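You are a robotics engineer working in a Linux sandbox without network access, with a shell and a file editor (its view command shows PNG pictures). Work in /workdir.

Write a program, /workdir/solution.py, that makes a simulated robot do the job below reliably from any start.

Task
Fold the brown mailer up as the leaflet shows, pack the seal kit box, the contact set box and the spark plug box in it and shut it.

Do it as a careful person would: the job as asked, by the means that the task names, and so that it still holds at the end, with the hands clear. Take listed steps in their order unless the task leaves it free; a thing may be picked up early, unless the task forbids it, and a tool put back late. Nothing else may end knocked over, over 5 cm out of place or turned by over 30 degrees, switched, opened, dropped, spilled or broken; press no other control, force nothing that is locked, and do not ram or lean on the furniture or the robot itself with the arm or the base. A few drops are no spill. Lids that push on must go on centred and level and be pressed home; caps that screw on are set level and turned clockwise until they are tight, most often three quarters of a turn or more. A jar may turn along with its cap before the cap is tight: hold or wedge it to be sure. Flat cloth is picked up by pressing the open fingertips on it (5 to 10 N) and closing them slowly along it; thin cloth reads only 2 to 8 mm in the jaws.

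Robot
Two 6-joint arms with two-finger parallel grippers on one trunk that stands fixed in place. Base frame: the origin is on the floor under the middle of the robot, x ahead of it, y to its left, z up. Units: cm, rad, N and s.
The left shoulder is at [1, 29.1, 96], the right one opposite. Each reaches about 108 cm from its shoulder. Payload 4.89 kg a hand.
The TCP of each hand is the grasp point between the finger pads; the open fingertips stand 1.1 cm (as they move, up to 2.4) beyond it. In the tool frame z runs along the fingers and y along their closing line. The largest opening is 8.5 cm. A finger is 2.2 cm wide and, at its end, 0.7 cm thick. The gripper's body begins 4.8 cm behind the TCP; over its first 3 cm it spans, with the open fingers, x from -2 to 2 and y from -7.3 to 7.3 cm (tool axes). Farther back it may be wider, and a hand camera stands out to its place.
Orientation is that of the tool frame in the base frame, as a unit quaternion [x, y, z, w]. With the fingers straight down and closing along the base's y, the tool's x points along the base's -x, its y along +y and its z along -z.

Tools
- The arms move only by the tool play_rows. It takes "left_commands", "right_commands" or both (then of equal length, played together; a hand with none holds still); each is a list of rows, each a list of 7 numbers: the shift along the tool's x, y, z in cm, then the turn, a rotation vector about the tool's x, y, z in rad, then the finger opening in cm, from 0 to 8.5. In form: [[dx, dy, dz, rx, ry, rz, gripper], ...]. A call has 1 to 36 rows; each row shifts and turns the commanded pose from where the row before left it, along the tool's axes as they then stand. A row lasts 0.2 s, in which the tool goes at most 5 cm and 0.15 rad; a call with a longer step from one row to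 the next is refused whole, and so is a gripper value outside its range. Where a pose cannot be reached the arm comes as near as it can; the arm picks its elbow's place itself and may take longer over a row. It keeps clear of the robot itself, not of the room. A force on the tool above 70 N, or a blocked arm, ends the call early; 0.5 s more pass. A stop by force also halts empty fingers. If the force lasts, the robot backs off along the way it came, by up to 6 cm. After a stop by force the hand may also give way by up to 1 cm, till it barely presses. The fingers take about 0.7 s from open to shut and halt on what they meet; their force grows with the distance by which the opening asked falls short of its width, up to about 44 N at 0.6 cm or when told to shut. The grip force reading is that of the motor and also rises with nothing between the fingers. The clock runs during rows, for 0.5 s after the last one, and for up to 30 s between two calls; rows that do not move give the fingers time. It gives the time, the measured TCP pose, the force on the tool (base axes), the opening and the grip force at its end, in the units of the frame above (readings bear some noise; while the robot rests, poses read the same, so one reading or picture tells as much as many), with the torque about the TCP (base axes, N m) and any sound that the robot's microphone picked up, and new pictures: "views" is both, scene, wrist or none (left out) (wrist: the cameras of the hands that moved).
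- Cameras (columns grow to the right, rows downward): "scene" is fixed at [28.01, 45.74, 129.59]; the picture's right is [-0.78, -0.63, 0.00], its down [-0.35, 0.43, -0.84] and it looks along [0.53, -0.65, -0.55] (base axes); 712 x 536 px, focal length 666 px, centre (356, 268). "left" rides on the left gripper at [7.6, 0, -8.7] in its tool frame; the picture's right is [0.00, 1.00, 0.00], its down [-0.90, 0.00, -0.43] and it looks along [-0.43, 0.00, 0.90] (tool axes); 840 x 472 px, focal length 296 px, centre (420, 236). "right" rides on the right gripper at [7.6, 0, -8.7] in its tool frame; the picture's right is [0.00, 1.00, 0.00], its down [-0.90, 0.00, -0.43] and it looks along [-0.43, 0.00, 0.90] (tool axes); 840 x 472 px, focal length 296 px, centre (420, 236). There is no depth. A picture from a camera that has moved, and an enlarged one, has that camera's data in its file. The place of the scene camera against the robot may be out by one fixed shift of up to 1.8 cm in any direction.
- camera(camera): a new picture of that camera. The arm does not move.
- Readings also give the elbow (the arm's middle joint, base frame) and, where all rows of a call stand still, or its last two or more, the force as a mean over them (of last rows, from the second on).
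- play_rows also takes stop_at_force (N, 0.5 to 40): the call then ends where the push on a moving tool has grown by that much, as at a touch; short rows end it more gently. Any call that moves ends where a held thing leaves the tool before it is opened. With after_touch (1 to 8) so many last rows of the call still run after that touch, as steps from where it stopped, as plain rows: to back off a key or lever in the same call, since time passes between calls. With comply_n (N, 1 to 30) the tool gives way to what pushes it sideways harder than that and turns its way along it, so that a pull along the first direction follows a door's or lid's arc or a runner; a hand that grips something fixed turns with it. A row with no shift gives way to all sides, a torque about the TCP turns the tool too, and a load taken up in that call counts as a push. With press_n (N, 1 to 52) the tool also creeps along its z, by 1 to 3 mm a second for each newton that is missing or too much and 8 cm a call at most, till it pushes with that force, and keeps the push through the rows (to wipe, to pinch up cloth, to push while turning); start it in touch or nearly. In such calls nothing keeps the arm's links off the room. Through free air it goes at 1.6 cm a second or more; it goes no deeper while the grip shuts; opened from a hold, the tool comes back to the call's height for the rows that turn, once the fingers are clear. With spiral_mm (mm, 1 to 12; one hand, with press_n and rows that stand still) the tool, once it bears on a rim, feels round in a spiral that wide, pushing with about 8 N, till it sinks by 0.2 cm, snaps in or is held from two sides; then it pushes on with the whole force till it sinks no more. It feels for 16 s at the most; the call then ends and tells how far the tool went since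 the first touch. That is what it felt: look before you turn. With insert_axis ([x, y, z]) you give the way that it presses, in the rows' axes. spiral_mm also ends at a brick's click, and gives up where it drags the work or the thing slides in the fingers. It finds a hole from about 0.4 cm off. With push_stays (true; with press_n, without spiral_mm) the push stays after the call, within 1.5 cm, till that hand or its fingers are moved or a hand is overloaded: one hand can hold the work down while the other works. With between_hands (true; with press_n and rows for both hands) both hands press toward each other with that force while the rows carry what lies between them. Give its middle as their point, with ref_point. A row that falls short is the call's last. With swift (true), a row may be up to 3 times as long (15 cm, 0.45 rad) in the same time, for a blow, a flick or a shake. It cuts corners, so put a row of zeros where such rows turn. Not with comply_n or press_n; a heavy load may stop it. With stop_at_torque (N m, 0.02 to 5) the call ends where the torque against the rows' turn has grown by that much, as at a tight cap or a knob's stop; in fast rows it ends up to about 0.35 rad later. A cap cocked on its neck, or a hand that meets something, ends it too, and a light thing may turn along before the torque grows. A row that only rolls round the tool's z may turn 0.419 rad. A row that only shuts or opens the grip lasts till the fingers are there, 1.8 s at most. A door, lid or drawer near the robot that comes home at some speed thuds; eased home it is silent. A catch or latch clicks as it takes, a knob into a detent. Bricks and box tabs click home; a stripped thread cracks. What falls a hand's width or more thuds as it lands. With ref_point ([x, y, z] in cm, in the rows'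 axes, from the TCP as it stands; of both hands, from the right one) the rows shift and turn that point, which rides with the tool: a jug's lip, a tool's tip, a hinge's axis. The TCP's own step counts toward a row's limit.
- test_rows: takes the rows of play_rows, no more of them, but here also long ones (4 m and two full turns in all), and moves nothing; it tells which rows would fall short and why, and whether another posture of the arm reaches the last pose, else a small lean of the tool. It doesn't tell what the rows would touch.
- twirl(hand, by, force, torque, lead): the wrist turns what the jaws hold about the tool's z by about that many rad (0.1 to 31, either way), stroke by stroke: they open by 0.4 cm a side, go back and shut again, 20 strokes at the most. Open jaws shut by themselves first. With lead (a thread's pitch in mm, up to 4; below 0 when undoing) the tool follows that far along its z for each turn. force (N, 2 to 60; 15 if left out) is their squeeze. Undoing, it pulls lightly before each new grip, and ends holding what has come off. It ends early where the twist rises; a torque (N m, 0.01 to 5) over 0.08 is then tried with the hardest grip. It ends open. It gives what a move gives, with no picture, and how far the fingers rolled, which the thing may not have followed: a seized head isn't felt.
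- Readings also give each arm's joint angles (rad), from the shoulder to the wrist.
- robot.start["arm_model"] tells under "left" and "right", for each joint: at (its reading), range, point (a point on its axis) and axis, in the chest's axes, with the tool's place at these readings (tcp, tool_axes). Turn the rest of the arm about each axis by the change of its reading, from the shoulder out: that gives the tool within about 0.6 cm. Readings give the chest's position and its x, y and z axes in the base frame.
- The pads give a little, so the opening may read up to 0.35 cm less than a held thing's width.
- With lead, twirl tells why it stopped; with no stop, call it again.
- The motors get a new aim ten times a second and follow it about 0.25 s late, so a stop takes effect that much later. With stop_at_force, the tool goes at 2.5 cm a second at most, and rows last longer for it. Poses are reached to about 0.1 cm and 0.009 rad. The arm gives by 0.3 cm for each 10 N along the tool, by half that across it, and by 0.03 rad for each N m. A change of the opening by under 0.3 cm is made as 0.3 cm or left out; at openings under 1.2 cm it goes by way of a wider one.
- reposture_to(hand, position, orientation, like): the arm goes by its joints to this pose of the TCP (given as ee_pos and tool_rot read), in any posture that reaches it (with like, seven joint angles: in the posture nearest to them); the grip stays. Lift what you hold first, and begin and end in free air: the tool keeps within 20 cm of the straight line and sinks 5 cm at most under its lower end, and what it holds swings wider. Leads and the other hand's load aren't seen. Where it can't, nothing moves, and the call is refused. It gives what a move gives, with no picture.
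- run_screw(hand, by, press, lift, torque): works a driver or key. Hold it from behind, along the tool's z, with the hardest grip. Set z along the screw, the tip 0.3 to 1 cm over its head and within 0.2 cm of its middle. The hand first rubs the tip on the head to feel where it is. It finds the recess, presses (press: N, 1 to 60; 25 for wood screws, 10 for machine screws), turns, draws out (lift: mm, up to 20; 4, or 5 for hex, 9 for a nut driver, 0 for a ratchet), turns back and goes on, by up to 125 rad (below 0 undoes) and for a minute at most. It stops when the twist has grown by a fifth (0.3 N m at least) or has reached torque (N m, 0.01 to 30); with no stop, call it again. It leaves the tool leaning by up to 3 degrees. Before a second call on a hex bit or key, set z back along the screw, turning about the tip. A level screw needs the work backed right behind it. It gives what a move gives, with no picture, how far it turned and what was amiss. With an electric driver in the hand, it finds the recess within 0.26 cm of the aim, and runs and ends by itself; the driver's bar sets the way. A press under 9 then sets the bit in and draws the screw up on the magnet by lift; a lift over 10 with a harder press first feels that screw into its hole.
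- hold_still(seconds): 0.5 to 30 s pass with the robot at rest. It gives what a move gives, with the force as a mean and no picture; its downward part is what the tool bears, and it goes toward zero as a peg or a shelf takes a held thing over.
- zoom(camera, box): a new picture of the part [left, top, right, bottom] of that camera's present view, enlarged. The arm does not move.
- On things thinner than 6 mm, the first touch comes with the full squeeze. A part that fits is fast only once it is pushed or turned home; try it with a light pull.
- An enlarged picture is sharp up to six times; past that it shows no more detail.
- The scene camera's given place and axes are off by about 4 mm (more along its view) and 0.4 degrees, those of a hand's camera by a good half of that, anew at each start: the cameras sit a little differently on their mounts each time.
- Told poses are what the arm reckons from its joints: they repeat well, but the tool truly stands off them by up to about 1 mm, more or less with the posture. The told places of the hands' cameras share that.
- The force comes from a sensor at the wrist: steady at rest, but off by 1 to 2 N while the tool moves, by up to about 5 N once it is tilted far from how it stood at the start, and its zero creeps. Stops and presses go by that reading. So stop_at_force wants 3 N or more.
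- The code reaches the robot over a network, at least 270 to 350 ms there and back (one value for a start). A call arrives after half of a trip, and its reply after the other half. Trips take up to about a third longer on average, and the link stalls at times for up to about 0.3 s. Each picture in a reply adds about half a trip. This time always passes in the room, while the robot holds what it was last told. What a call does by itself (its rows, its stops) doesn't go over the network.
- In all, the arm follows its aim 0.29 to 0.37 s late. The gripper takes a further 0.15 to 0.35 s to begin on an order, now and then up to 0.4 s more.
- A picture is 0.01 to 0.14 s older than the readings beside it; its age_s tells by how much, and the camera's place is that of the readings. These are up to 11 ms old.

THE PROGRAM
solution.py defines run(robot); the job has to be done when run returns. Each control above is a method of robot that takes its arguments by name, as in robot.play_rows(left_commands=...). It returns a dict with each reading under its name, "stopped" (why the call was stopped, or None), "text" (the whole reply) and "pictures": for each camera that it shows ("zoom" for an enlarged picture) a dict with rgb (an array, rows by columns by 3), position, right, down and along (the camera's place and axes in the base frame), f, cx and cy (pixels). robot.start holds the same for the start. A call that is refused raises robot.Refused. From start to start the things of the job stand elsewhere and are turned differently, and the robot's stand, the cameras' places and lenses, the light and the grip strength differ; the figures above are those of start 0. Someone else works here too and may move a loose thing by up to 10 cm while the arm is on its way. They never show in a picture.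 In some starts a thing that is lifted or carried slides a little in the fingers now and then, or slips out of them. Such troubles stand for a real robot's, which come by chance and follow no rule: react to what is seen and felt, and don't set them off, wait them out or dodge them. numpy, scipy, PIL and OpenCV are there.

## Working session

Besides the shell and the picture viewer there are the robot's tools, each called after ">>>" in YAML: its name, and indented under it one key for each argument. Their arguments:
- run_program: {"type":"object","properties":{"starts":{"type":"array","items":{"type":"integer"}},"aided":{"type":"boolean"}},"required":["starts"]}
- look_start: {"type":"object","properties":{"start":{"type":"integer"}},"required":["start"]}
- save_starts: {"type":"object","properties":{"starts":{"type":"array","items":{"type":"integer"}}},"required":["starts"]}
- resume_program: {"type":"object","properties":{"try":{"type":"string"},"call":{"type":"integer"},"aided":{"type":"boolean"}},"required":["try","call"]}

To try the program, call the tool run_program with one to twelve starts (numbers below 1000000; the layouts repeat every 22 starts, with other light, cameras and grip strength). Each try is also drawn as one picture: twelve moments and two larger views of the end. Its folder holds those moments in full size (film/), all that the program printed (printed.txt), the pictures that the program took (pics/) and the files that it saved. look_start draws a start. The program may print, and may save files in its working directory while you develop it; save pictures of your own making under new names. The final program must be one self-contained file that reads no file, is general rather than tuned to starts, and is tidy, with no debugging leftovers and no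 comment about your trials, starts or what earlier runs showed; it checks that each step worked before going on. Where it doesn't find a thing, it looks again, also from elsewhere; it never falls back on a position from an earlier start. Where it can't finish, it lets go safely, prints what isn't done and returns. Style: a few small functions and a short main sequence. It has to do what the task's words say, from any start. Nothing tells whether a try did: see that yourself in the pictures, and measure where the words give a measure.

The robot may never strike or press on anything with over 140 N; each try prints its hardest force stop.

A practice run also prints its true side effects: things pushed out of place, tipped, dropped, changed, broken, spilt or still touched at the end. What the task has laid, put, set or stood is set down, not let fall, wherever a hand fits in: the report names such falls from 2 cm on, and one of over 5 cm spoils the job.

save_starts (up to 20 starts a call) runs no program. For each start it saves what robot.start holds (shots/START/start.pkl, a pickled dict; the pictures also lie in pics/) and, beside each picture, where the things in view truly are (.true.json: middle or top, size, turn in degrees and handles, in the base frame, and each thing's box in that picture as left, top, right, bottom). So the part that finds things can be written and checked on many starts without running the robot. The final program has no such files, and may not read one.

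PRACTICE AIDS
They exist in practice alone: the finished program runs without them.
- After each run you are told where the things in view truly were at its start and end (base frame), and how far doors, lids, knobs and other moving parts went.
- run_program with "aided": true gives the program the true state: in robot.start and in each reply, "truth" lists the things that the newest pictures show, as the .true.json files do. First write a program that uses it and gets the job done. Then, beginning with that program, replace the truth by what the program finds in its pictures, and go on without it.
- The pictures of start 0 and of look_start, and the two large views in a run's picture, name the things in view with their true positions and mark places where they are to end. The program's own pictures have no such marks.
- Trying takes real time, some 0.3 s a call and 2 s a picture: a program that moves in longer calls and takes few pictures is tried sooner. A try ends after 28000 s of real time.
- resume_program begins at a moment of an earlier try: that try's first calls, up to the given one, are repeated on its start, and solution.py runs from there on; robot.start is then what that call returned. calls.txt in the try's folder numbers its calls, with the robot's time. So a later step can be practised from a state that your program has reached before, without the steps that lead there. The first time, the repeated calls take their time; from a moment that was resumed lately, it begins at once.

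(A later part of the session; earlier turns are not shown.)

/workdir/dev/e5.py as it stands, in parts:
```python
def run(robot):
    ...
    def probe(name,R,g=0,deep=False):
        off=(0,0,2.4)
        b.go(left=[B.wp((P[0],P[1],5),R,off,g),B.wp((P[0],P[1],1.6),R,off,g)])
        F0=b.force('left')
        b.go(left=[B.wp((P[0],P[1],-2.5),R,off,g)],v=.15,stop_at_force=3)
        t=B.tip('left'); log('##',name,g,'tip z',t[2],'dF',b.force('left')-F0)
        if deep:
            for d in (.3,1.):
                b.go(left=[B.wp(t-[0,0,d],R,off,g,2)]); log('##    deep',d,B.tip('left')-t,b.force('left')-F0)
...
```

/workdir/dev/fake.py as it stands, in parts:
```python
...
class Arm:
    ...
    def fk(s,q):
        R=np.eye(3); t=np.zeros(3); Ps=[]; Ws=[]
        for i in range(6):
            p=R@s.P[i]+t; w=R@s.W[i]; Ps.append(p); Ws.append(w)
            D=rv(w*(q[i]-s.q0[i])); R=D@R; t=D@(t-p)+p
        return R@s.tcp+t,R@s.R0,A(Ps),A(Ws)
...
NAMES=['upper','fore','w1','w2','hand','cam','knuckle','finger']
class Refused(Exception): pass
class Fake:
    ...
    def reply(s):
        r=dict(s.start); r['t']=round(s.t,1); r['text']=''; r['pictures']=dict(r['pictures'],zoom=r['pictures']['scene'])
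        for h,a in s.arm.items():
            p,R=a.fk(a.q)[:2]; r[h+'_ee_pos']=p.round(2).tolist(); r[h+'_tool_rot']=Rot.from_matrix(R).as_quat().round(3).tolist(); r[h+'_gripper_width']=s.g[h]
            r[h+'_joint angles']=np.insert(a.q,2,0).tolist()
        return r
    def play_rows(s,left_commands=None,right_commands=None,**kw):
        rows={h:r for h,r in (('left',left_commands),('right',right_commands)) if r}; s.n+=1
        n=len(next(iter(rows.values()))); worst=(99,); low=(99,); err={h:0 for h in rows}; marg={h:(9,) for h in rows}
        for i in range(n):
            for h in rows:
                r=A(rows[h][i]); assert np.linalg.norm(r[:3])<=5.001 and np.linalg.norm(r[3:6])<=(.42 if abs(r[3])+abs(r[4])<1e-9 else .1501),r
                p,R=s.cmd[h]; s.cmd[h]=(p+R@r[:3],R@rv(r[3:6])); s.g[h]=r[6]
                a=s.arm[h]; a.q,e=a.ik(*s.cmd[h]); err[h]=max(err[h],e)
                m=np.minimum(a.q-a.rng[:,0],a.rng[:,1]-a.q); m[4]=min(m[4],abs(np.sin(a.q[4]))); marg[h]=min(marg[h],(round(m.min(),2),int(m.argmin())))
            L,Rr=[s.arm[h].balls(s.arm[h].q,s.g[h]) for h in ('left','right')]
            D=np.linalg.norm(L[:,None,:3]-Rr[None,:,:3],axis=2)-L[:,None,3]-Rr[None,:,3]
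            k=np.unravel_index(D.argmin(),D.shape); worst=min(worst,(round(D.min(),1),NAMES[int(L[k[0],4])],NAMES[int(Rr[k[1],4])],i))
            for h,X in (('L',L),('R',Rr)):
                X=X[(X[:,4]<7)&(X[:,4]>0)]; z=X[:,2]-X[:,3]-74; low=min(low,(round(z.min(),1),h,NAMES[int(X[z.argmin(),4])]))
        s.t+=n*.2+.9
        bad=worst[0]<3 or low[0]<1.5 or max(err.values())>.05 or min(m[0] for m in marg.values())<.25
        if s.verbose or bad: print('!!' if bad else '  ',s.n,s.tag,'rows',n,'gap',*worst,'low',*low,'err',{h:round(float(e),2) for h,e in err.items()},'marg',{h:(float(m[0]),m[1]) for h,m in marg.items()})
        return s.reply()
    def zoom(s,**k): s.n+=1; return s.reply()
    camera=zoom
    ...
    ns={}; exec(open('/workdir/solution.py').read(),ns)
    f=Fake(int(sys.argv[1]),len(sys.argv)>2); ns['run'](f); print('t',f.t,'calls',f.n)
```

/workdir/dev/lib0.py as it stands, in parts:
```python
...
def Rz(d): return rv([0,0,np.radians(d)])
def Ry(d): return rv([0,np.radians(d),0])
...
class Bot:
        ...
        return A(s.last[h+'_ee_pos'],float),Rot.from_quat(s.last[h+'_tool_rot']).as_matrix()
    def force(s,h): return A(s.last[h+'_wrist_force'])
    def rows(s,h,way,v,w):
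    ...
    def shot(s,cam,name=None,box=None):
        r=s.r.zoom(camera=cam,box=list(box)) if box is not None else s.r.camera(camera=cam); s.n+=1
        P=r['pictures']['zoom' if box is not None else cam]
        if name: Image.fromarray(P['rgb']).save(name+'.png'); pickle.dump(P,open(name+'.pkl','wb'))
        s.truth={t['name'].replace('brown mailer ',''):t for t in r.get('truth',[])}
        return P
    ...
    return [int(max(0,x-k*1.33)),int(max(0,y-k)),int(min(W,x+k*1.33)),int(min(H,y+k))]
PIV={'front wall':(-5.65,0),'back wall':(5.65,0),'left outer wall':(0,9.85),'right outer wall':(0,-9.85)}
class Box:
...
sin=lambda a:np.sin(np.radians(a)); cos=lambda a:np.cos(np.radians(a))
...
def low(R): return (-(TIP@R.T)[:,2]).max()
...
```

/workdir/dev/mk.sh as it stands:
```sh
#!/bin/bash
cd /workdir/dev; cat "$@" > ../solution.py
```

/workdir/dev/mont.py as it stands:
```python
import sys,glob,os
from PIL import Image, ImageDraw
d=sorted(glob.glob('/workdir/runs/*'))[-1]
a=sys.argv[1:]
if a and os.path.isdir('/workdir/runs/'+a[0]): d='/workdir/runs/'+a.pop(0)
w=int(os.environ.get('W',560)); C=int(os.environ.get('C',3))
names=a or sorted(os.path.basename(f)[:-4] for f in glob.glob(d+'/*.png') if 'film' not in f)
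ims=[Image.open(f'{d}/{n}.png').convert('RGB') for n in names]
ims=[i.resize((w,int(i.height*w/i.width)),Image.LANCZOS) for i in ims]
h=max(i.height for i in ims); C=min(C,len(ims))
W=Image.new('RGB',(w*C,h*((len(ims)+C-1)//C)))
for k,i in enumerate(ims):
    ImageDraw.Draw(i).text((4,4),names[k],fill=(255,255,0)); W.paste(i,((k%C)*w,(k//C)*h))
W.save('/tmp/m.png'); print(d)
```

View /tmp/m.png

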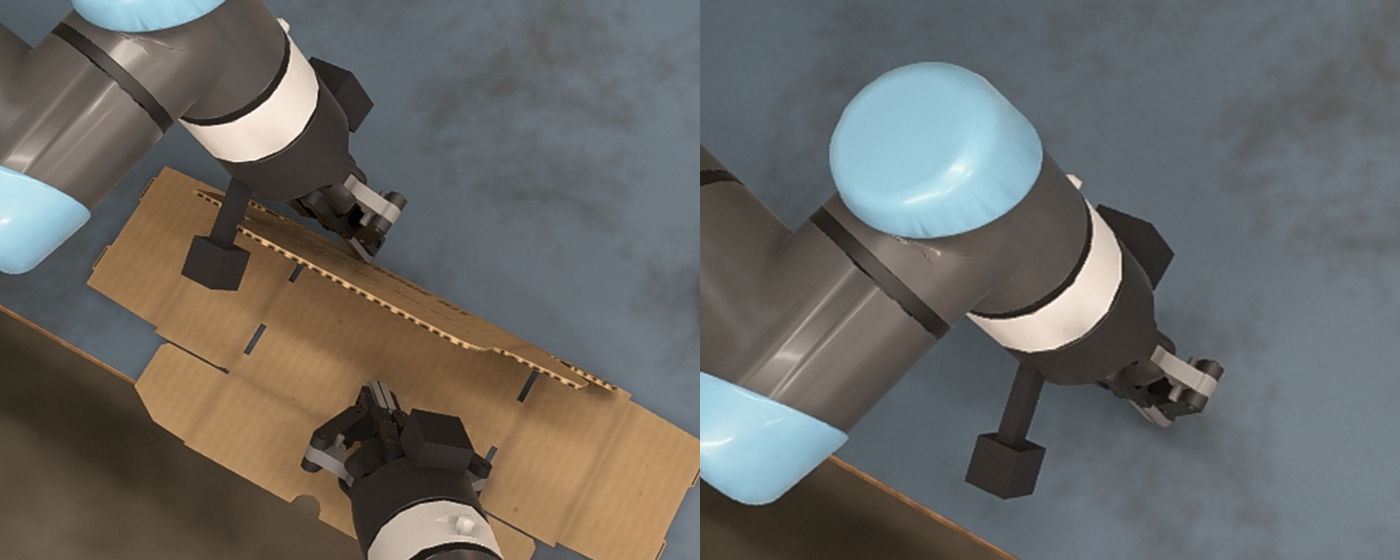

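```bash
cd /workdir/dev; cat > hand.py <<'E'
import numpy as np
A=np.array
def boxpts(x,y,z,s=.5):
    g=[np.linspace(a,b,max(2,int(np.ceil(abs(b-a)/s))+1)) for a,b in (x,y,z)]
    P=np.stack(np.meshgrid(*g,indexing='ij'),-1)
    m=np.ones(P.shape[:3],bool); m[1:-1,1:-1,1:-1]=False
    return P[m]
def cyl(r,z,s=.8):
    a=np.linspace(0,2*np.pi,int(2*np.pi*r/s),endpoint=False)
    return A([(r*np.cos(t),r*np.sin(t),k) for t in a for k in np.linspace(*z,int(abs(z[1]-z[0])/s)+2)])
def tiplen(g): return np.interp(g,[0,2,4.5,6.5,8.5],[2.36,2.39,2.16,1.75,1.08])
_c={}
def parts(g):
    g=round(g*4)/4
    if g in _c: return _c[g]
    t=tiplen(g); h=g/2; f=g/8.5
    both=lambda P: np.r_[P,P*[1,-1,1]]
    def slab(st,s=.5):
        out=[]
        for a,b in zip(st,st[1:]):
            for k in np.linspace(0,1,int(abs(a[0]-b[0])/s)+2):
                z,y0,y1,x=A(a)+(A(b)-A(a))*k; out.append(boxpts((-x,x),(y0,y1),(z,z)))
        return both(np.concatenate(out))
    d={'tip':slab([(t,h,h+.42,1.07),(t-.4,h,h+.7,1.07),(t-1.5,h,h+.9,1.07)]),
       'pad':slab([(t-1.5,h,h+.9,1.07),(t-3.75,h,h+1.4,1.07)]),
       'link':slab([(t-3.75,h,h+1.5,1.35),(t-4.3,h,h+2.2,1.9),(t-5.0,h*.9,h+3.1,1.9),(t-5.8,h*.8,h+3.5-.5*f,1.9),(-6.5+.6*f,0,6.3+f,1.9),(-8,0,6.3+.7*f,1.9)]),
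       'body':np.r_[boxpts((-3.1,3.1),(-4.2,4.2),(-7,-9)),cyl(4.1,(-9,-19))],
       'wrist':cyl(4.6,(-19,-29)),
       'cam':np.r_[boxpts((7.2,10.4),(-1.4,1.4),(-8.2,-11.6)),boxpts((4,8),(-.7,.7),(-10.3,-11.7))],
       'box':boxpts((-5.4,-3.5),(-2,2),(-9,-12.5))}
    _c[g]=d; return d
E
python3 - <<'E'
import pickle,numpy as np,sys
sys.path.insert(0,'/workdir/dev')
from hand import *
from scipy.spatial.transform import Rotation as Rot
from PIL import Image,ImageDraw
d='/workdir/runs/012_start45/'
Rx=lambda a:Rot.from_euler('x',a,degrees=True).as_matrix();Ry=lambda a:Rot.from_euler('y',a,degrees=True).as_matrix();Rz=lambda a:Rot.from_euler('z',a,degrees=True).as_matrix()
DOWN=np.diag([-1.,1,-1]); Y=Rz(1); c=A([66.4,4.2,74])
W=Image.new('RGB',(1800,600))
for k,(n,tip,R) in enumerate([('e',(1.66,2.06,1.32),Rx(-15)@DOWN),('c',(-2.52,-.04,.9),Ry(-35)@Rx(35)@DOWN),('c',(8.16,10.13,13.88),Rx(-35)@DOWN)]):
    P=pickle.load(open(d+n+'.pkl','rb')); im=Image.fromarray(P['rgb']).resize((712*3,536*3),Image.LANCZOS); D=ImageDraw.Draw(im)
    R=Y@R; p=c+Y@A(tip)-R@A([0,0,2.4])
    def pr(X):
        X=X@R.T+p-P['position']; z=X@P['along']; return np.c_[X@P['right']/z*P['f']+P['cx'],X@P['down']/z*P['f']+P['cy']]*3
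    import cv2
    for (nm,X),col in zip(parts(0).items(),['red','red','yellow','lime','cyan','magenta','orange']):
        for Xs in ([X] if nm not in('link','cam') else [X[X[:,1]>0],X[X[:,1]<0]] if nm=='link' else [X[X[:,0]>7.1]]):
            h=cv2.convexHull(pr(Xs).astype(np.float32))[:,0]; D.polygon([tuple(x) for x in h],outline=col)
    q=pr(A([[7.6,0,-8.7]]))[0]; D.ellipse([q[0]-4,q[1]-4,q[0]+4,q[1]+4],fill='red')
    q=pr(A([[1,0,-7]]))[0]; W.paste(im.crop((int(q[0]-400),int(q[1]-400),int(q[0]+400),int(q[1]+400))).resize((600,600)),(600*k,0))
W.save('/tmp/m.png')
E
```

```text
(no output)
```

View /tmp/m.png

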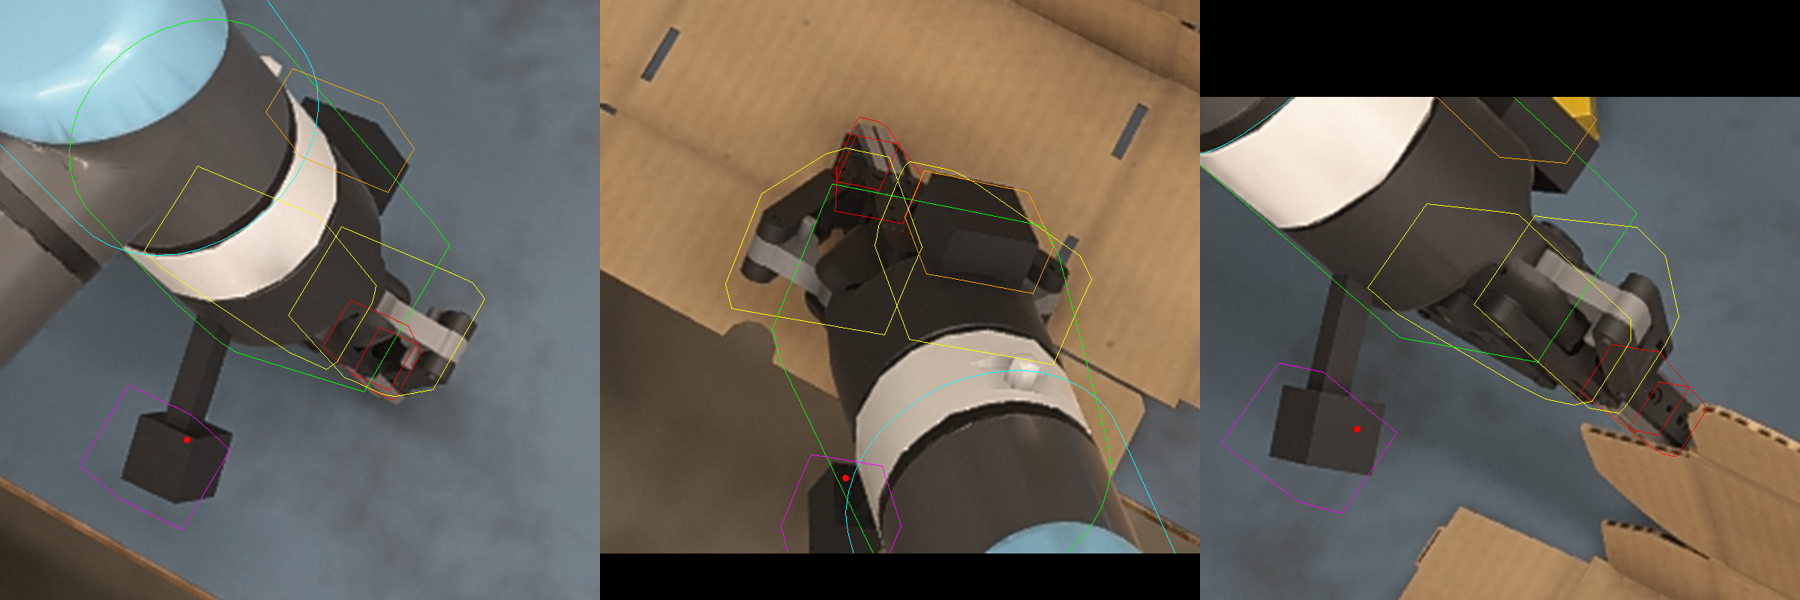

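```bash
cd /workdir/dev; cat > lib1.py <<'E'
import numpy as np, json, time, pickle
from scipy.spatial.transform import Rotation as Rot
from PIL import Image
A=lambda *a: np.array(a[0] if len(a)==1 else a,float)
def unit(v): v=A(v); return v/np.linalg.norm(v)
def rv(v): return Rot.from_rotvec(A(v)).as_matrix()
def Rz(d): return rv([0,0,np.radians(d)])
sin=lambda a:np.sin(np.radians(a)); cos=lambda a:np.cos(np.radians(a))
DOWN=np.diag([-1.,1,-1])
def T(lu=0,lv=0,spin=0): return rv(np.radians([-lv,lu,0]))@Rz(spin)@DOWN
def mix(a,xs,*ys):
    r=[float(np.interp(a,xs,y)) for y in ys]; return r if len(r)>1 else r[0]
LOG=open('log.txt','w')
def log(*a):
    print(*[str(np.round(x,2).tolist()).replace(' ','') if isinstance(x,np.ndarray) else (round(x,2) if isinstance(x,float) else x) for x in a],file=LOG,flush=True)
HINGES={'front':('base',(-5.65,0),(-1,0)),'back':('base',(5.65,0),(1,0)),'lid':('back',(11.4,0),(1,0)),'tuck':('lid',(22.4,0),(1,0))}
SHAPES={'base':[(-5.65,-9.82),(5.65,-9.82),(5.65,9.82),(-5.65,9.82)],'front':[(-11.4,-9.5),(-5.65,-9.5),(-5.65,9.5),(-11.4,9.5)],
 'back':[(5.65,-9.5),(11.4,-9.5),(11.4,9.5),(5.65,9.5)],'lid':[(11.4,-8.7),(22.4,-8.7),(22.4,8.7),(11.4,8.7)],
 'tuck':[(22.4,-8.3),(25.6,-8.3),(27,-7.6),(27.6,-6.2),(27.6,6.2),(27,7.6),(25.6,8.3),(22.4,8.3)]}
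for s,n in ((1,'L'),(-1,'R')):
    for k,par,v,pts in (('fe','front',9.5,[(-5.9,9.5),(-5.9,14.75),(-9.7,14.75),(-11.1,12.2),(-11.1,9.5)]),('be','back',9.5,[(5.9,9.5),(5.9,14.75),(9.7,14.75),(11.1,12.2),(11.1,9.5)]),
        ('wing','lid',8.7,[(11.65,8.7),(12.3,10.3),(13.6,11.8),(15.4,12.9),(17.5,13.3),(20.2,13),(21.7,8.7)]),('outer','base',9.82,[(-5.8,9.82),(5.8,9.82),(5.8,15.65),(-5.8,15.65)]),
        ('top','outer'+n,15.65,[(-5.6,15.65),(5.6,15.65),(5.6,16.3),(-5.6,16.3)]),('inner','top'+n,16.3,[(-5.4,16.3),(5.4,16.3),(5.1,21.95),(-5.1,21.95)])):
        HINGES[k+n]=(par,(0,v*s),(0,s)); SHAPES[k+n]=[(a,b*s) for a,b in pts]
def place(panel,ang):
    if panel=='base': return np.eye(3),A(0,0,.15)
    par,p,d=HINGES[panel]; R,t=place(par,ang); p=A(*p,0)
    Q=rv(np.cross([*d,0],[0,0,1])*np.radians(ang.get(panel,0)))
    return R@Q,t+R@(p-Q@p)
def tiplen(g): return float(np.interp(g,[0,2,4.5,6.5,8.5],[2.36,2.39,2.16,1.75,1.08]))
TIP=A([(x,y*k,z) for x in(-1.07,1.07) for y in(-1,1) for k,z in((.42,0),(.7,-.4))])
S={}
def at(p,R,g=0,n=1,off=(0,0,0),st=None):
    return (A(p)-R@(A(off)+[0,0,tiplen(g)]),R,g,n,st)
def onto(u,v,z,R,n=1,st=None): return at((u,v,z+(-(TIP@R.T)[:,2]).max()),R,n=n,st=st)
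def touch(panel,pt,st,R,gap=0.,face=-1,n=1):
    Q,t=place(panel,{**S,**st}); out=Q[:,2]*face
    return at(Q@A(*pt,0)+t+out*(.15+gap+(-(TIP@R.T)@out).max()),R,n=n,st=st)
def hold(u,v,R,d=.9,above=5):
    return [onto(u,v,above,R),onto(u,v,1.,R),onto(u,v,.3,R,2),onto(u-.12*d,v,.3-d,R,2)]
NAMES={'front wall':'front','back wall':'back','lid':'lid','tuck flap':'tuck'}
for a,b in (('left','L'),('right','R')):
    for k,v in {'front ear':'fe','back ear':'be','lid wing':'wing','outer wall':'outer','wall top':'top','inner wall':'inner'}.items(): NAMES[a+' '+k]=v+b
class Bot:
    def __init__(s,robot):
        s.r=robot; s.last=robot.start; s.n=0; s.fake=hasattr(robot,'arm')
        s.g={h:min(8.5,max(0,robot.start[h+'_gripper_width'])) for h in ('left','right')}
        s.g={h:0 if g<.1 else g for h,g in s.g.items()}
        s.cmd={h:s.pose(h) for h in ('left','right')}
        s.P=s.shot('scene'); s.update(); s.angles()
    def update(s):
        m=s.truth['brown mailer']; s.c=A(*m['centre'][:2],74); s.Y=Rz(m['yaw']+90)
        if s.fake and hasattr(s.r,'fix'): s.c,s.Y=s.r.fix
    def sync(s,*hs):
        for h in hs or ('left','right'): s.cmd[h]=s.pose(h)
    def pose(s,h): return A(s.last[h+'_ee_pos']),Rot.from_quat(s.last[h+'_tool_rot']).as_matrix()
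    def force(s,h): return s.Y.T@A(s.last[h+'_wrist_force'])
    def tip(s,h):
        p,R=s.pose(h); return s.Y.T@(p+R[:,2]*tiplen(s.last[h+'_gripper_width'])-s.c)
    def rows(s,h,way,v,w):
        p,R=s.cmd[h]; out=[]; sts=[]
        for q,Q,g,n,st in way:
            q=s.c+s.Y@q; Q=s.Y@Q; t=Rot.from_matrix(R.T@Q).as_rotvec()
            n=int(max(n,np.ceil(np.linalg.norm(q-p)/v-1e-6),np.ceil(np.linalg.norm(t)/w-1e-6))); d=(q-p)/n
            for i in range(n):
                out.append([*(R.T@d),*(t/n),g]); R=R@rv(t/n); sts.append((st,(i+1)/n))
            p,R=q,Q
        s.g[h]=g; s.cmd[h]=(p,R); s.sts[h]=sts
        return out
    def go(s,left=None,right=None,v=4.,w=.14,tag='',**kw):
        s.sts={}; rows={h:s.rows(h,way,v,w) for h,way in (('left',left),('right',right)) if way}
        n=max(len(x) for x in rows.values())
        for h in rows: rows[h]+= [[0]*6+[s.g[h]]]*(n-len(rows[h]))
        for i in range(0,n,36):
            if s.fake: s.r.note(s,i,tag,S,place,SHAPES)
            s.last=s.r.play_rows(views='none',**{h+'_commands':[[float(x) for x in r] for r in rows[h][i:i+36]] for h in rows},**kw); s.n+=1
            log(s.n,tag,'t',s.last['t'],*[x for h in ('left','right') for x in (h[0].upper(),*((s.tip(h).round(1),) if h in rows else ()),'F'+str(s.force(h).round().astype(int).tolist()).replace(' ',''),*([s.last[h+'_gripper_width']] if s.g[h] or s.last[h+'_gripper_width']>.1 else []))],(s.last['stopped'] or '')[:70], *[l for l in s.last['text'].split('\n') if 'sound' in l or 'short' in l or 'hear' in l])
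            if s.last['stopped']:
                s.sync(*rows)
                if 'stop_at_force' not in kw: s.look('stop'); raise Stop
                break
        return s.last
    def side(s,sg,mover=None,holder=None,**kw):
        M=np.diag([1.,sg,1]); f=lambda way: way and [(M@p,M@R@M,g,n,st and {(k[:-1]+'R' if sg<0 and k[-1]=='L' else k[:-1]+'L' if sg<0 and k[-1]=='R' else k):a for k,a in st.items()}) for p,R,g,n,st in way]
        a,b=f(mover),f(holder)
        return s.go(*((a,b) if sg>0 else (b,a)),**kw)
    def shot(s,cam,name=None,box=None):
        r=s.r.zoom(camera=cam,box=list(box)) if box is not None else s.r.camera(camera=cam); s.n+=1
        P=r['pictures']['zoom' if box is not None else cam]
        if name: Image.fromarray(P['rgb']).save(name+'.png'); pickle.dump(P,open(name+'.pkl','wb'))
        s.truth={t['name'].replace('brown mailer ',''):t for t in r.get('truth',[])}
        return P
    def angles(s):
        log('   ',' '.join(sorted(NAMES[k]+'=%g'%round(t['now']) for k,t in s.truth.items() if 'now' in t and abs(t['now'])>.6)),*[(t['centre'],t['yaw']+90,t['tilt']) for k,t in s.truth.items() if k=='brown mailer'])
    def look(s,name=None,cam='scene',c=(0,0,5),r=22):
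        box=boxof(s.P,s.c+s.Y@A(c),r) if name else (0,0,20,20)
        s.shot(cam,name,box if cam=='scene' else None); s.angles()
class Stop(Exception): pass
def boxof(P,c,r):
    d=A(c)-P['position']; z=d@P['along']; x=d@P['right']/z*P['f']+P['cx']; y=d@P['down']/z*P['f']+P['cy']; k=r/z*P['f']
    H,W=P['rgb'].shape[:2]
    return [int(max(0,x-k*1.33)),int(max(0,y-k)),int(min(W,x+k*1.33)),int(min(H,y+k))]
def run(robot):
    try: main(Bot(robot))
    except Stop: pass
E
python3 - <<'E'
s=open('/workdir/dev/fake.py').read()
s=s.replace("class Refused(Exception)",'''import sys; sys.path.insert(0,'/workdir/dev')
from hand import parts
def polydist(X,poly):
    P=A(poly,float); Q=np.roll(P,-1,0); E=Q-P
    d=X[:,None,:2]-P; t=np.clip((d*E).sum(-1)/(E*E).sum(-1),0,1); e=np.linalg.norm(d-t[...,None]*E,axis=-1).min(1)
    cr=E[:,0]*d[...,1]-E[:,1]*d[...,0]; ins=(cr>=0).all(1)|(cr<=0).all(1)
    z=np.abs(X[:,2])-.15
    return np.where(ins,z,np.hypot(e,np.maximum(z,0)))
class Refused(Exception)''')
s=s.replace("    def play_rows(s,",'''    def note(s,bot,i,tag,S,place,SHAPES):
        s.bot,s.i0,s.tag,s.S,s.place,s.SHAPES=bot,i,tag,S,place,SHAPES
        if not hasattr(s,'over'): s.over={'left':{},'right':{}}; s.prev={'left':{},'right':{}}
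    def clear(s,i,near):
        b=s.bot
        for h,sts in b.sts.items():
            if s.i0+i<len(sts):
                st,f=sts[s.i0+i]; st=st or {}; a=s.prev[h]
                s.over[h]={k:a.get(k,s.S.get(k,0))*(1-f)+st.get(k,s.S.get(k,0))*f for k in {*a,*st}}
                if f==1: s.prev[h]=st; s.over[h]=dict(st)
        ang={**s.S,**s.over['left'],**s.over['right']}; pl={k:s.place(k,ang) for k in s.SHAPES}; W={}
        for h,a in s.arm.items():
            p,R=a.fk(a.q)[:2]; p=b.Y.T@(p-b.c); R=b.Y.T@R; W[h]={}
            for nm,X in parts(s.g[h]).items():
                X=X@R.T+p; W[h][nm]=X
                def put(k,d):
                    k=h[0].upper()+nm+'-'+k
                    if d<near.get(k,(9,))[0]: near[k]=(d,i)
                if nm not in('tip','pad'): put('table',X[:,2].min())
                for k,(Q,t) in pl.items():
                    if nm=='tip' and (k=='base' or k in s.over[h]): continue
                    Z=(X-t)@Q; Z=Z[np.abs(Z[:,2])<1.5]
                    if len(Z): put(k,polydist(Z,s.SHAPES[k]).min()+(.6 if nm=='pad' and(k=='base' or k in s.over[h]) else 0))
                for k,(lo,hi) in getattr(s,'blocks',{}).items():
                    put(k,np.linalg.norm(np.maximum(0,np.maximum(A(lo)-X,X-A(hi))),axis=1).min())
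        from scipy.spatial import cKDTree
        d=cKDTree(np.concatenate(list(W['left'].values()))).query(np.concatenate(list(W['right'].values())),distance_upper_bound=4)[0].min()
        if d-1.5<near.get('hands',(9,))[0]: near['hands']=(d-1.5,i)
    def play_rows(s,''')
s=s.replace("worst=(99,);","near={}; worst=(99,);")
s=s.replace("            L,Rr=[","            if hasattr(s,'bot'): s.clear(i,near)\n            L,Rr=[")
a=s.index("        bad=worst"); b=s.index("        return s.reply()\n    def zoom")
s=s[:a]+'''        m=[f'{k}:{d:.1f}@{i}' for k,(d,i) in sorted(near.items(),key=lambda x:x[1]) if d<.7]
        if worst[0]<2 and not {worst[1],worst[2]}<={'cam','knuckle','finger'}: m.append('GAP%s'%(worst,))
        if low[0]<1.5 and low[2] in('fore','w1','w2'): m.append('LOW%s'%(low,))
        m+=[f'IK {h} {e:.1f}' for h,e in err.items() if e>.05]+[f'LIM {h} j{x[1]+1} {x[0]}' for h,x in marg.items() if x[0]<.2]
        if m or s.verbose: print(s.n,s.tag,f'({n})',*m)
'''+s[b:]
s=s.replace("f=Fake(int(sys.argv[1]),len(sys.argv)>2);","f=Fake(int(sys.argv[1]),'v' in sys.argv)\n    if 'X' in os.environ: f.fix=(A([float(os.environ['X']),float(os.environ.get('Y',0)),74]),np.eye(3))\n   ")
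open('/workdir/dev/fake.py','w').write(s)
E
cat > ops.py <<'E'
PARK=at((-8,24,16),T())
def raise_base(b):
    RR=T(5,-30,90); V=2.5; X=(-1.07,0,0)
    b.go(right=hold(10.2,V,RR),left=[at((-12.2,V,8),T(),off=X),at((-12.2,V,1),T(),off=X),at((-12.2,V,-.12),T(),off=X,n=4)],tag='A hold')
    b.go(left=[at((-11.1,V,-.12),T(),off=X)],v=.25,tag='A push')
    edge=lambda a,r,lean: at((5.65-r*cos(a),V,r*sin(a)),T(-lean),off=X)
    RL=T(-40); up=lambda a,r=15.8: touch('base',(5.65-r,V),{},RL) if 0 else at(A(5.65-r*cos(a),V,.15+r*sin(a))+A(-sin(a),0,-cos(a))*(.15+((TIP@RL.T)@A(sin(a),0,cos(a))).max()),RL)
    b.go(left=[edge(2,16.72,0),edge(5,16.68,5),edge(10,16.62,15),edge(15,16.55,28),edge(20,16.5,40)],v=.5,w=.06,tag='A lift')
    b.go(left=[up(25,17),up(32,16.3),up(40,16),up(50),up(62),up(74),up(55),up(35),up(26,17.5),at((-14,V+8,12),RL),at((-6,22,20),T(0,0,-60))],v=2,tag='A raise')
    R2=T(-35,-30,10); H=(-4,-1)
    press=lambda a: onto(5.65-(5.65-H[0])*cos(a),H[1],(5.65-H[0])*sin(a)+.3,R2)
    b.go(right=[onto(10.2,V,2,RR),onto(8,V-3,12,RR),onto(0,-1,12,R2),press(42)],left=[at((10,24,20),T(0,20,-120)),at((21,17,19),T(0,35,-180))],tag='A over')
    S['back']=28
    b.go(right=[press(30),press(20),press(10),press(3),onto(H[0]-.1,H[1],-.7,R2,3)],v=1,tag='A press')
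    b.look(); b.update()
    return H,R2
def fold_back(b,H,R2):
    RL=T(0,35,-180); X=(-1.07,0,0)
    def wing(a,dz,r=15.2,du=0): return at((5.65+r*cos(a)+du,11-dz*.7,r*sin(a)-dz),RL,off=X,st={'back':a})
    b.go(left=[wing(30,1.8,du=1.2)],tag='B reach')
    b.go(left=[wing(34,2.2),wing(42,2.0),wing(50,1.8),wing(60,1.6),wing(72,1.4),wing(85,1.3)],v=1.2,tag='B lid')
    back=lambda a,r,v,R=RL: touch('back',(5.65+r,v),{'back':a},R)
    R3=T(12,15,-180); R4=T(0,12,-180)
    b.go(left=[back(98,13.3,10),back(110,12.5,8.5,T(8,30,-180)),back(115,9,5,R3),back(115,4.5,1,R3),back(122,4.5,1,R3),back(130,4.5,1,R3)],v=1.2,tag='B slide')
    b.look('b1')
    b.go(right=[onto(*H,.8,R2,2),onto(H[0]-3,H[1]-2,1.5,R2),onto(H[0]-12,H[1]-20,6,R2)],tag='B away')
    b.look()
    b.go(left=[back(a,4.5,1,R4) for a in(145,155)],v=.4,tag='B 155')
    b.look()
    b.go(left=[back(a,4.5,1,R4) for a in(162,172)],v=.4,tag='B 172')
    b.look('b2'); S.update(back=88,beL=-35,beR=-35)
    b.go(left=[back(150,4.5,1,R4),back(130,4.5,1,R3),back(112,4.5,1,T(18,15,-180)),back(95,4.5,1,T(28,15,-180)),at((11.5,3,5),T(30,15,-180))],v=1.5,tag='B back')
    b.go(left=[at((14,16,10),T(15,25,-180)),at((12,28,14),T(0,10,-100)),PARK],tag='B park')
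    b.look('b3'); b.update()
def fold_front(b):
    RR=T(-8,-40,-15); H=(2.2,-3); V=4; X=(-1.07,0,0)
    b.go(right=[at((-5,-12,10),RR)]+hold(*H,RR),left=[at((-12.2,V,8),T(),off=X),at((-12.2,V,1),T(),off=X),at((-12.2,V,-.12),T(),off=X,n=4)],tag='C hold')
    b.go(left=[at((-11.1,V,-.12),T(),off=X,st={'front':0})],v=.25,tag='C push')
    lean=lambda a: T(*mix(a,[0,10,30,60,160],[0,-5,-30,-40,-15],[0,0,10,18,18]))
    edge=lambda a,r: at((-5.65-r*cos(a),V,r*sin(a)),lean(a),off=X,st={'front':a})
    fw=lambda a,r=4.6: touch('front',(-5.65-r,V),{'front':a},lean(a))
    b.go(left=[edge(4,5.4),edge(10,5.35),edge(20,5.3),edge(30,5.25)],v=.4,w=.08,tag='C lift')
    b.look()
    b.go(left=[fw(45,5.3),fw(60,4.9)]+[fw(a) for a in (75,90,105,120,135,150,160,172)],v=.7,tag='C fold')
    b.look('c1'); S.update(front=86,feL=-35,feR=-35)
    b.go(left=[fw(a) for a in (150,130,110,90,70)]+[at((-13,8,10),lean(70)),PARK],v=2,tag='C back')
    b.look('c2'); b.update()
    return H,RR
E
cat > e7.py <<'E'
def main(b):
    H,R=raise_base(b); fold_back(b,H,R); fold_front(b)
E
./mk.sh lib1.py ops.py e7.py; time python3 fake.py 45
```

```text
2 A hold (17) Rtip-back:-0.1@16 Rpad-back:0.4@16 Rtip-lid:0.4@16 Rpad-lid:0.5@16
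3 A push (5) Rtip-back:-0.1@0 Ltip-front:-0.0@3 Rpad-back:0.4@0 Rtip-lid:0.4@0 Rpad-lid:0.5@0
4 A lift (15) Rtip-back:-0.1@0 Ltip-front:-0.1@0 Rpad-back:0.4@0 Rtip-lid:0.4@0 Rpad-lid:0.5@0
5 A raise (34) Rtip-back:-0.1@0 Rpad-back:0.4@0 Rtip-lid:0.4@0 Rpad-lid:0.5@0
6 A over (16) IK left 5.7 LIM left j6 0.0
7 A press (12) Rtip-front:0.1@11 Rpad-front:0.1@11 Rpad-base:0.5@11 Rcam-table:0.5@11
9 B reach (4) Rtip-front:0.1@0 Rpad-front:0.1@0 Rpad-base:0.5@0 Rcam-table:0.5@0 IK left 4.9 LIM left j6 0.0
10 B lid (15) Lpad-wingL:-0.1@6 Ltip-wingL:-0.1@11 Rtip-front:0.1@0 Rpad-front:0.1@0 Llink-wingL:0.2@1 Rpad-base:0.5@0 Rcam-table:0.5@0 IK left 2.6 LIM left j6 0.0
11 B slide (19) Lpad-wingL:-0.1@0 Ltip-wingL:-0.1@0 Ltip-lid:0.0@10 Rtip-front:0.1@0 Rpad-front:0.1@0 Rpad-base:0.5@0 Rcam-table:0.5@0 IK left 2.5 LIM left j6 0.0
13 B away (9) Ltip-lid:0.4@0 Rbox-tuck:0.5@1 Rtip-front:0.5@0 Rbox-lid:0.6@1 Rpad-front:0.7@0
15 B 155 (8) Ltip-lid:0.3@7 LIM left j6 0.15
17 B 172 (5) Ltip-lid:0.2@4
19 B back (12) Ltip-lid:0.3@1 LIM left j6 0.01
20 B park (28) IK left 5.1 LIM left j6 0.0
22 C hold (15) Rbox-wingR:-0.1@11 Rpad-base:0.5@14
23 C push (5) Rbox-wingR:-0.1@0 Rpad-base:0.5@0
24 C lift (10) Rbox-wingR:-0.1@0 Rpad-base:0.5@0
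26 C fold (26) Rlink-feR:-0.1@19 Rlink-front:-0.1@22 Rbox-wingR:-0.1@0 Rbody-feR:-0.1@15 Rpad-front:0.4@24 Rbody-front:0.5@15 Rpad-base:0.5@0
28 C back (19) Rbox-wingR:-0.1@0 Rlink-front:-0.1@0 Rlink-feR:-0.1@0 Rbody-feR:-0.1@1 Rpad-base:0.5@0
t 71.9 calls 29
real	0m7.279s
user	0m7.025s
sys	0m0.206s
```

```bash
cd /workdir/dev; sed -i 's/-180)/-158)/g; s/RR=T(-8,-40,-15); H=(2.2,-3); V=4/RR=T(-12,-16); H=(2.1,-5); V=5.5/; s/R2=T(-35,-30,10); H=(-4,-1)/R2=T(-32,-30,-5); H=(-4,-1)/' ops.py
python3 - <<'E'
s=open('/workdir/dev/fake.py').read()
s=s.replace("if nm=='tip' and (k=='base' or k in s.over[h]): continue","if nm=='tip' or nm=='pad' and k=='base': continue")
open('/workdir/dev/fake.py','w').write(s)
E
./mk.sh lib1.py ops.py e7.py; time python3 fake.py 45
```

```text
2 A hold (17) Rpad-back:0.4@16 Rpad-lid:0.5@16
3 A push (5) Rpad-back:0.4@0 Rpad-lid:0.5@0
4 A lift (15) Rpad-back:0.4@0 Rpad-lid:0.5@0
5 A raise (34) Rpad-back:0.4@0 Rpad-lid:0.5@0
6 A over (18) LIM left j6 0.19
7 A press (12) Rpad-front:-0.1@11
9 B reach (4) Rpad-front:-0.1@0
10 B lid (15) Lpad-wingL:-0.1@2 Rpad-front:-0.1@0 Llink-wingL:0.2@1
11 B slide (19) Rpad-front:-0.1@0 Lpad-wingL:-0.1@1 Rbox-tuck:0.5@18 Lpad-lid:0.5@6 Llink-wingL:0.7@7
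13 B away (9) Rbox-tuck:-0.1@1 Rbox-lid:0.0@1 Rbox-wingR:0.6@1 Rpad-front:0.6@0
19 B back (12) Lpad-lid:0.6@7
26 C fold (26) Rlink-front:-0.1@21 Rlink-feR:0.4@21 Rpad-front:0.5@24
28 C back (18) Rlink-front:-0.1@0 Rlink-feR:0.3@0
t 70.89999999999999 calls 29
real	0m5.983s
user	0m5.980s
sys	0m0.175s
```

```bash
cd /workdir/dev; sed -i 's/RR=T(-12,-16); H=(2.1,-5)/RR=T(-11,-12); H=(2.6,-5)/; s/back(122,4.5,1,R3),back(130,4.5,1,R3)/back(121,4.5,1,R3),back(127,4.5,1,R3)/; s/\[onto(\*H,.8,R2,2),onto(H\[0\]-3,H\[1\]-2,1.5,R2)/[onto(H[0]-.3,H[1],.6,R2,2),onto(H[0]-3,H[1]-2,.9,R2)/' ops.py
./mk.sh lib1.py ops.py e7.py; python3 fake.py 45 | tail -7
```

```text
19 B back (12) Lpad-lid:0.6@7
22 C hold (12) Rbox-wingR:0.1@9 Rbox-lid:0.2@9 Rbox-tuck:0.3@6
23 C push (5) Rbox-wingR:0.2@0 Rbox-lid:0.2@0
24 C lift (10) Rbox-wingR:0.2@0 Rbox-lid:0.2@0
26 C fold (26) Rbox-wingR:0.2@0 Rbox-lid:0.2@0 Rlink-front:0.5@21
28 C back (18) Rbox-wingR:0.2@0 Rbox-lid:0.2@0 Rlink-front:0.5@0
t 70.89999999999999 calls 29
```

>>> run_program:
  starts: [45]
  aided: true

```text
start 45: the program crashed; ended at 1 s after 1 calls; force stops 0; side effects: none; picture: runs/013_start45/film.png
truly, at the start (base frame, cm): brown mailer middle [66.4, 4.2, 74.1], turned -89.0 degrees; seal kit box middle [85.7, -33.1, 74.9], turned 91.0 degrees; brown mailer inside top [66.8, 4.2, 74.3], turned -89.0 degrees; contact set box middle [81.7, -16.3, 74.9], turned -81.0 degrees; spark plug box middle [91.9, 34.4, 75.1], turned -142.0 degrees; brown mailer right inner wall middle [66.7, -14.9, 74.1], turned to 0.0 degrees (shut 90.0, open 0.0); brown mailer right wall top middle [66.6, -11.8, 74.1], turned to 0.0 degrees (shut 90.0, open 0.0); brown mailer left inner wall middle [66.1,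 23.4, 74.1], turned to 0.0 degrees (shut 90.0, open 0.0); brown mailer right front ear middle [58.1, -7.9, 74.1], turned to -0.0 degrees (shut 90.0, open 0.0); brown mailer right outer wall middle [66.6, -8.5, 74.1], turned to -0.0 degrees (shut 90.0, open 0.0); brown mailer left wall top middle [66.1, 20.2, 74.1], turned to 0.0 degrees (shut 90.0, open 0.0); brown mailer left outer wall middle [66.2, 17.0, 74.1], turned to -0.0 degrees (shut 90.0, open 0.0); brown mailer left back ear middle [74.6, 16.3, 74.1], turned to 0.0 degrees (shut 90.0, open 0.0); brown mailer right back ear middle [75.0, -7.6, 74.1], turned to 0.0 degrees (shut 90.0, open 0.0); brown mailer left front ear middle [57.8, 16.1, 74.1], turned to -0.0 degrees (shut 90.0, open 0.0); brown mailer left lid wing middle [83.2, 15.3, 74.1], turned to 0.0 degrees (shut 90.0, open 0.0)
truly, at the end (base frame, cm): brown mailer middle [66.4, 4.2, 74.1], turned -89.0 degrees; seal kit box middle [85.7, -33.1, 74.9], turned 91.0 degrees; brown mailer inside top [66.8, 4.2, 74.3], turned -89.0 degrees; contact set box middle [81.7, -16.3, 74.9], turned -81.0 degrees; spark plug box middle [91.9, 34.4, 75.1], turned -142.0 degrees; brown mailer right inner wall middle [66.7, -14.9, 74.1], turned to 0.0 degrees (shut 90.0, open 0.0); brown mailer right wall top middle [66.6, -11.8, 74.1], turned to 0.0 degrees (shut 90.0, open 0.0); brown mailer left inner wall middle [66.1, 23.4, 74.1], turned to 0.0 degrees (shut 90.0, open 0.0); brown mailer right front ear middle [58.1, -7.9, 74.1], turned to -0.0 degrees (shut 90.0, open 0.0); brown mailer right outer wall middle [66.6, -8.5, 74.1], turned to -0.0 degrees (shut 90.0, open 0.0); brown mailer left wall top middle [66.1, 20.2, 74.1], turned to 0.0 degrees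 (shut 90.0, open 0.0); brown mailer left outer wall middle [66.2, 17.0, 74.1], turned to -0.0 degrees (shut 90.0, open 0.0); brown mailer left back ear middle [74.6, 16.3, 74.1], turned to 0.0 degrees (shut 90.0, open 0.0); brown mailer right back ear middle [75.0, -7.6, 74.1], turned to 0.0 degrees (shut 90.0, open 0.0); brown mailer left front ear middle [57.8, 16.1, 74.1], turned to -0.0 degrees (shut 90.0, open 0.0); brown mailer left lid wing middle [83.2, 15.3, 74.1], turned to 0.0 degrees (shut 90.0, open 0.0)
truly, parts that move: brown mailer right inner wall turns from 90 (shut) to 0 (open) degrees: 0 at the start, 0 to 0 on the way, 0 at the end; brown mailer right wall top turns from 90 (shut) to 0 (open) degrees: 0 at the start, 0 to 0 on the way, 0 at the end; brown mailer left inner wall turns from 90 (shut) to 0 (open) degrees: 0 at the start, 0 to 0 on the way, 0 at the end; brown mailer right front ear turns from 90 (shut) to 0 (open) degrees: -0 at the start, -0 to -0 on the way, -0 at the end; brown mailer right outer wall turns from 90 (shut) to 0 (open) degrees: -0 at the start, -0 to -0 on the way, -0 at the end; brown mailer left wall top turns from 90 (shut) to 0 (open) degrees: 0 at the start, 0 to 0 on the way, 0 at the end; brown mailer left outer wall turns from 90 (shut) to 0 (open) degrees: -0 at the start, -0 to -0 on the way, -0 at the end; brown mailer left back ear turns from 90 (shut) to 0 (open) degrees: 0 at the start, 0 to 0 on the way, 0 at the end
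Traceback (most recent call last):
  File "solution.py", line 104, in run
    try: main(Bot(robot))
              ~~~^^^^^^^
  File "solution.py", line 50, in __init__
    s.P=s.shot('scene'); s.update(); s.angles()
                         ~~~~~~~~^^
  File "solution.py", line 53, in update
    if s.fake and hasattr(s.r,'fix'): s.c,s.Y=s.r.fix
                                      ^^^^^^^
TypeError: cannot unpack non-iterable function object
```

```bash
cd /workdir/dev; cat $(python3 mont.py)/log.txt
```

```text
Traceback (most recent call last):
  File "/workdir/dev/mont.py", line 10, in <module>
    h=max(i.height for i in ims); C=min(C,len(ims))
ValueError: max() iterable argument is empty
cat: /log.txt: No such file or directory
```

View /tmp/m.png

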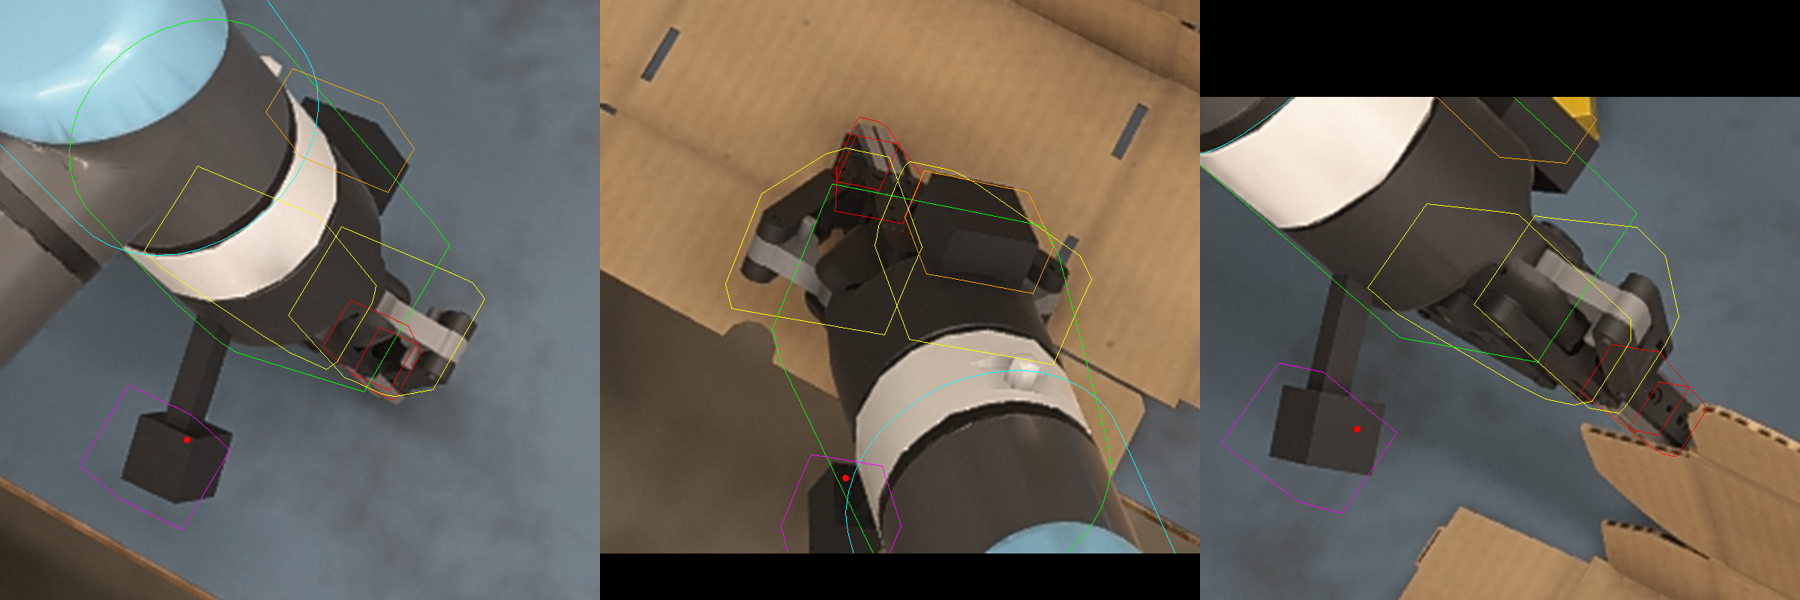

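```bash
cd /workdir/dev; sed -i "s/s.fake=hasattr(robot,'arm')/s.fake=type(robot).__name__=='Fake'/" lib1.py; sed -i 's/RR=T(-11,-12); H=(2.6,-5)/RR=T(-13,-12); H=(2.6,-5)/' ops.py; ./mk.sh lib1.py ops.py e7.py
```

```text
(no output)
```

>>> run_program:
  starts: [45]
  aided: true

```text
start 45: the program ran to its end; ended at 81 s after 29 calls; force stops 0; side effects: pk box is still touched; picture: runs/014_start45/film.png
truly, at the start (base frame, cm): brown mailer middle [66.4, 4.2, 74.1], turned -89.0 degrees; seal kit box middle [85.7, -33.1, 74.9], turned 91.0 degrees; brown mailer inside top [66.8, 4.2, 74.3], turned -89.0 degrees; contact set box middle [81.7, -16.3, 74.9], turned -81.0 degrees; spark plug box middle [91.9, 34.4, 75.1], turned -142.0 degrees; brown mailer right inner wall middle [66.7, -14.9, 74.1], turned to 0.0 degrees (shut 90.0, open 0.0); brown mailer right wall top middle [66.6, -11.8, 74.1], turned to 0.0 degrees (shut 90.0, open 0.0); brown mailer left inner wall middle [66.1, 23.4, 74.1], turned to 0.0 degrees (shut 90.0, open 0.0); brown mailer right front ear middle [58.1, -7.9, 74.1], turned to -0.0 degrees (shut 90.0, open 0.0); brown mailer right outer wall middle [66.6, -8.5, 74.1], turned to -0.0 degrees (shut 90.0, open 0.0); brown mailer left wall top middle [66.1, 20.2, 74.1], turned to 0.0 degrees (shut 90.0, open 0.0); brown mailer left outer wall middle [66.2, 17.0, 74.1], turned to -0.0 degrees (shut 90.0, open 0.0); brown mailer left back ear middle [74.6, 16.3, 74.1], turned to 0.0 degrees (shut 90.0, open 0.0); brown mailer right back ear middle [75.0, -7.6, 74.1], turned to 0.0 degrees (shut 90.0, open 0.0); brown mailer left front ear middle [57.8, 16.1, 74.1], turned to -0.0 degrees (shut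 90.0, open 0.0); brown mailer left lid wing middle [83.2, 15.3, 74.1], turned to 0.0 degrees (shut 90.0, open 0.0)
truly, at the end (base frame, cm): brown mailer middle [66.6, 4.3, 74.1], turned -90.0 degrees; seal kit box middle [85.7, -33.1, 74.9], turned 91.0 degrees; brown mailer inside top [67.0, 4.3, 74.3], turned -90.0 degrees; contact set box middle [81.7, -16.3, 74.9], turned -81.0 degrees; spark plug box middle [91.9, 34.4, 75.1], turned -142.0 degrees; brown mailer right outer wall middle [66.5, -8.4, 74.2], turned to 0.0 degrees (shut 90.0, open 0.0); brown mailer back wall middle [75.0, 4.3, 75.1], turned to 19.9 degrees (shut 90.0, open 0.0); brown mailer right back ear middle [74.8, -7.7, 75.1], turned to 0.0 degrees (shut 90.0, open 0.0); brown mailer right wall top middle [66.5, -11.7, 74.2], turned to -0.0 degrees (shut 90.0, open 0.0); brown mailer front wall middle [58.1, 4.4, 74.2], turned to 0.3 degrees (shut 90.0, open 0.0); brown mailer right front ear middle [58.1, -7.6, 74.2], turned to 0.0 degrees (shut 90.0, open 0.0); brown mailer right inner wall middle [66.5, -14.9, 74.2], turned to -0.0 degrees (shut 90.0, open 0.0); brown mailer lid middle [82.9, 4.2, 78.0], turned to -0.4 degrees (shut 90.0, open 0.0); brown mailer right lid wing middle [82.9, -6.6, 78.0], turned to 0.1 degrees (shut 90.0, open 0.0); brown mailer left outer wall middle [66.7, 17.1, 74.2], turned to 0.0 degrees (shut 90.0, open 0.0); brown mailer left back ear middle [75.0, 16.2, 75.1], turned to 0.0 degrees (shut 90.0, open 0.0)
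truly, parts that move: brown mailer right inner wall turns from 90 (shut) to 0 (open) degrees: 0 at the start, 0 to 0 on the way, -0 at the end; brown mailer right wall top turns from 90 (shut) to 0 (open) degrees: 0 at the start, 0 to 0 on the way, -0 at the end; brown mailer left inner wall turns from 90 (shut) to 0 (open) degrees: 0 at the start, 0 to 0 on the way, -0 at the end; brown mailer right front ear turns from 90 (shut) to 0 (open) degrees: -0 at the start, -0 to -0 on the way, 0 at the end; brown mailer right outer wall turns from 90 (shut) to 0 (open) degrees: -0 at the start, -0 to -0 on the way, 0 at the end; brown mailer left wall top turns from 90 (shut) to 0 (open) degrees: 0 at the start, 0 to 0 on the way, -0 at the end; brown mailer left outer wall turns from 90 (shut) to 0 (open) degrees: -0 at the start, -0 to -0 on the way, 0 at the end; brown mailer left back ear turns from 90 (shut) to 0 (open) degrees: 0 at the start, 0 to 0 on the way, 0 at the end
```

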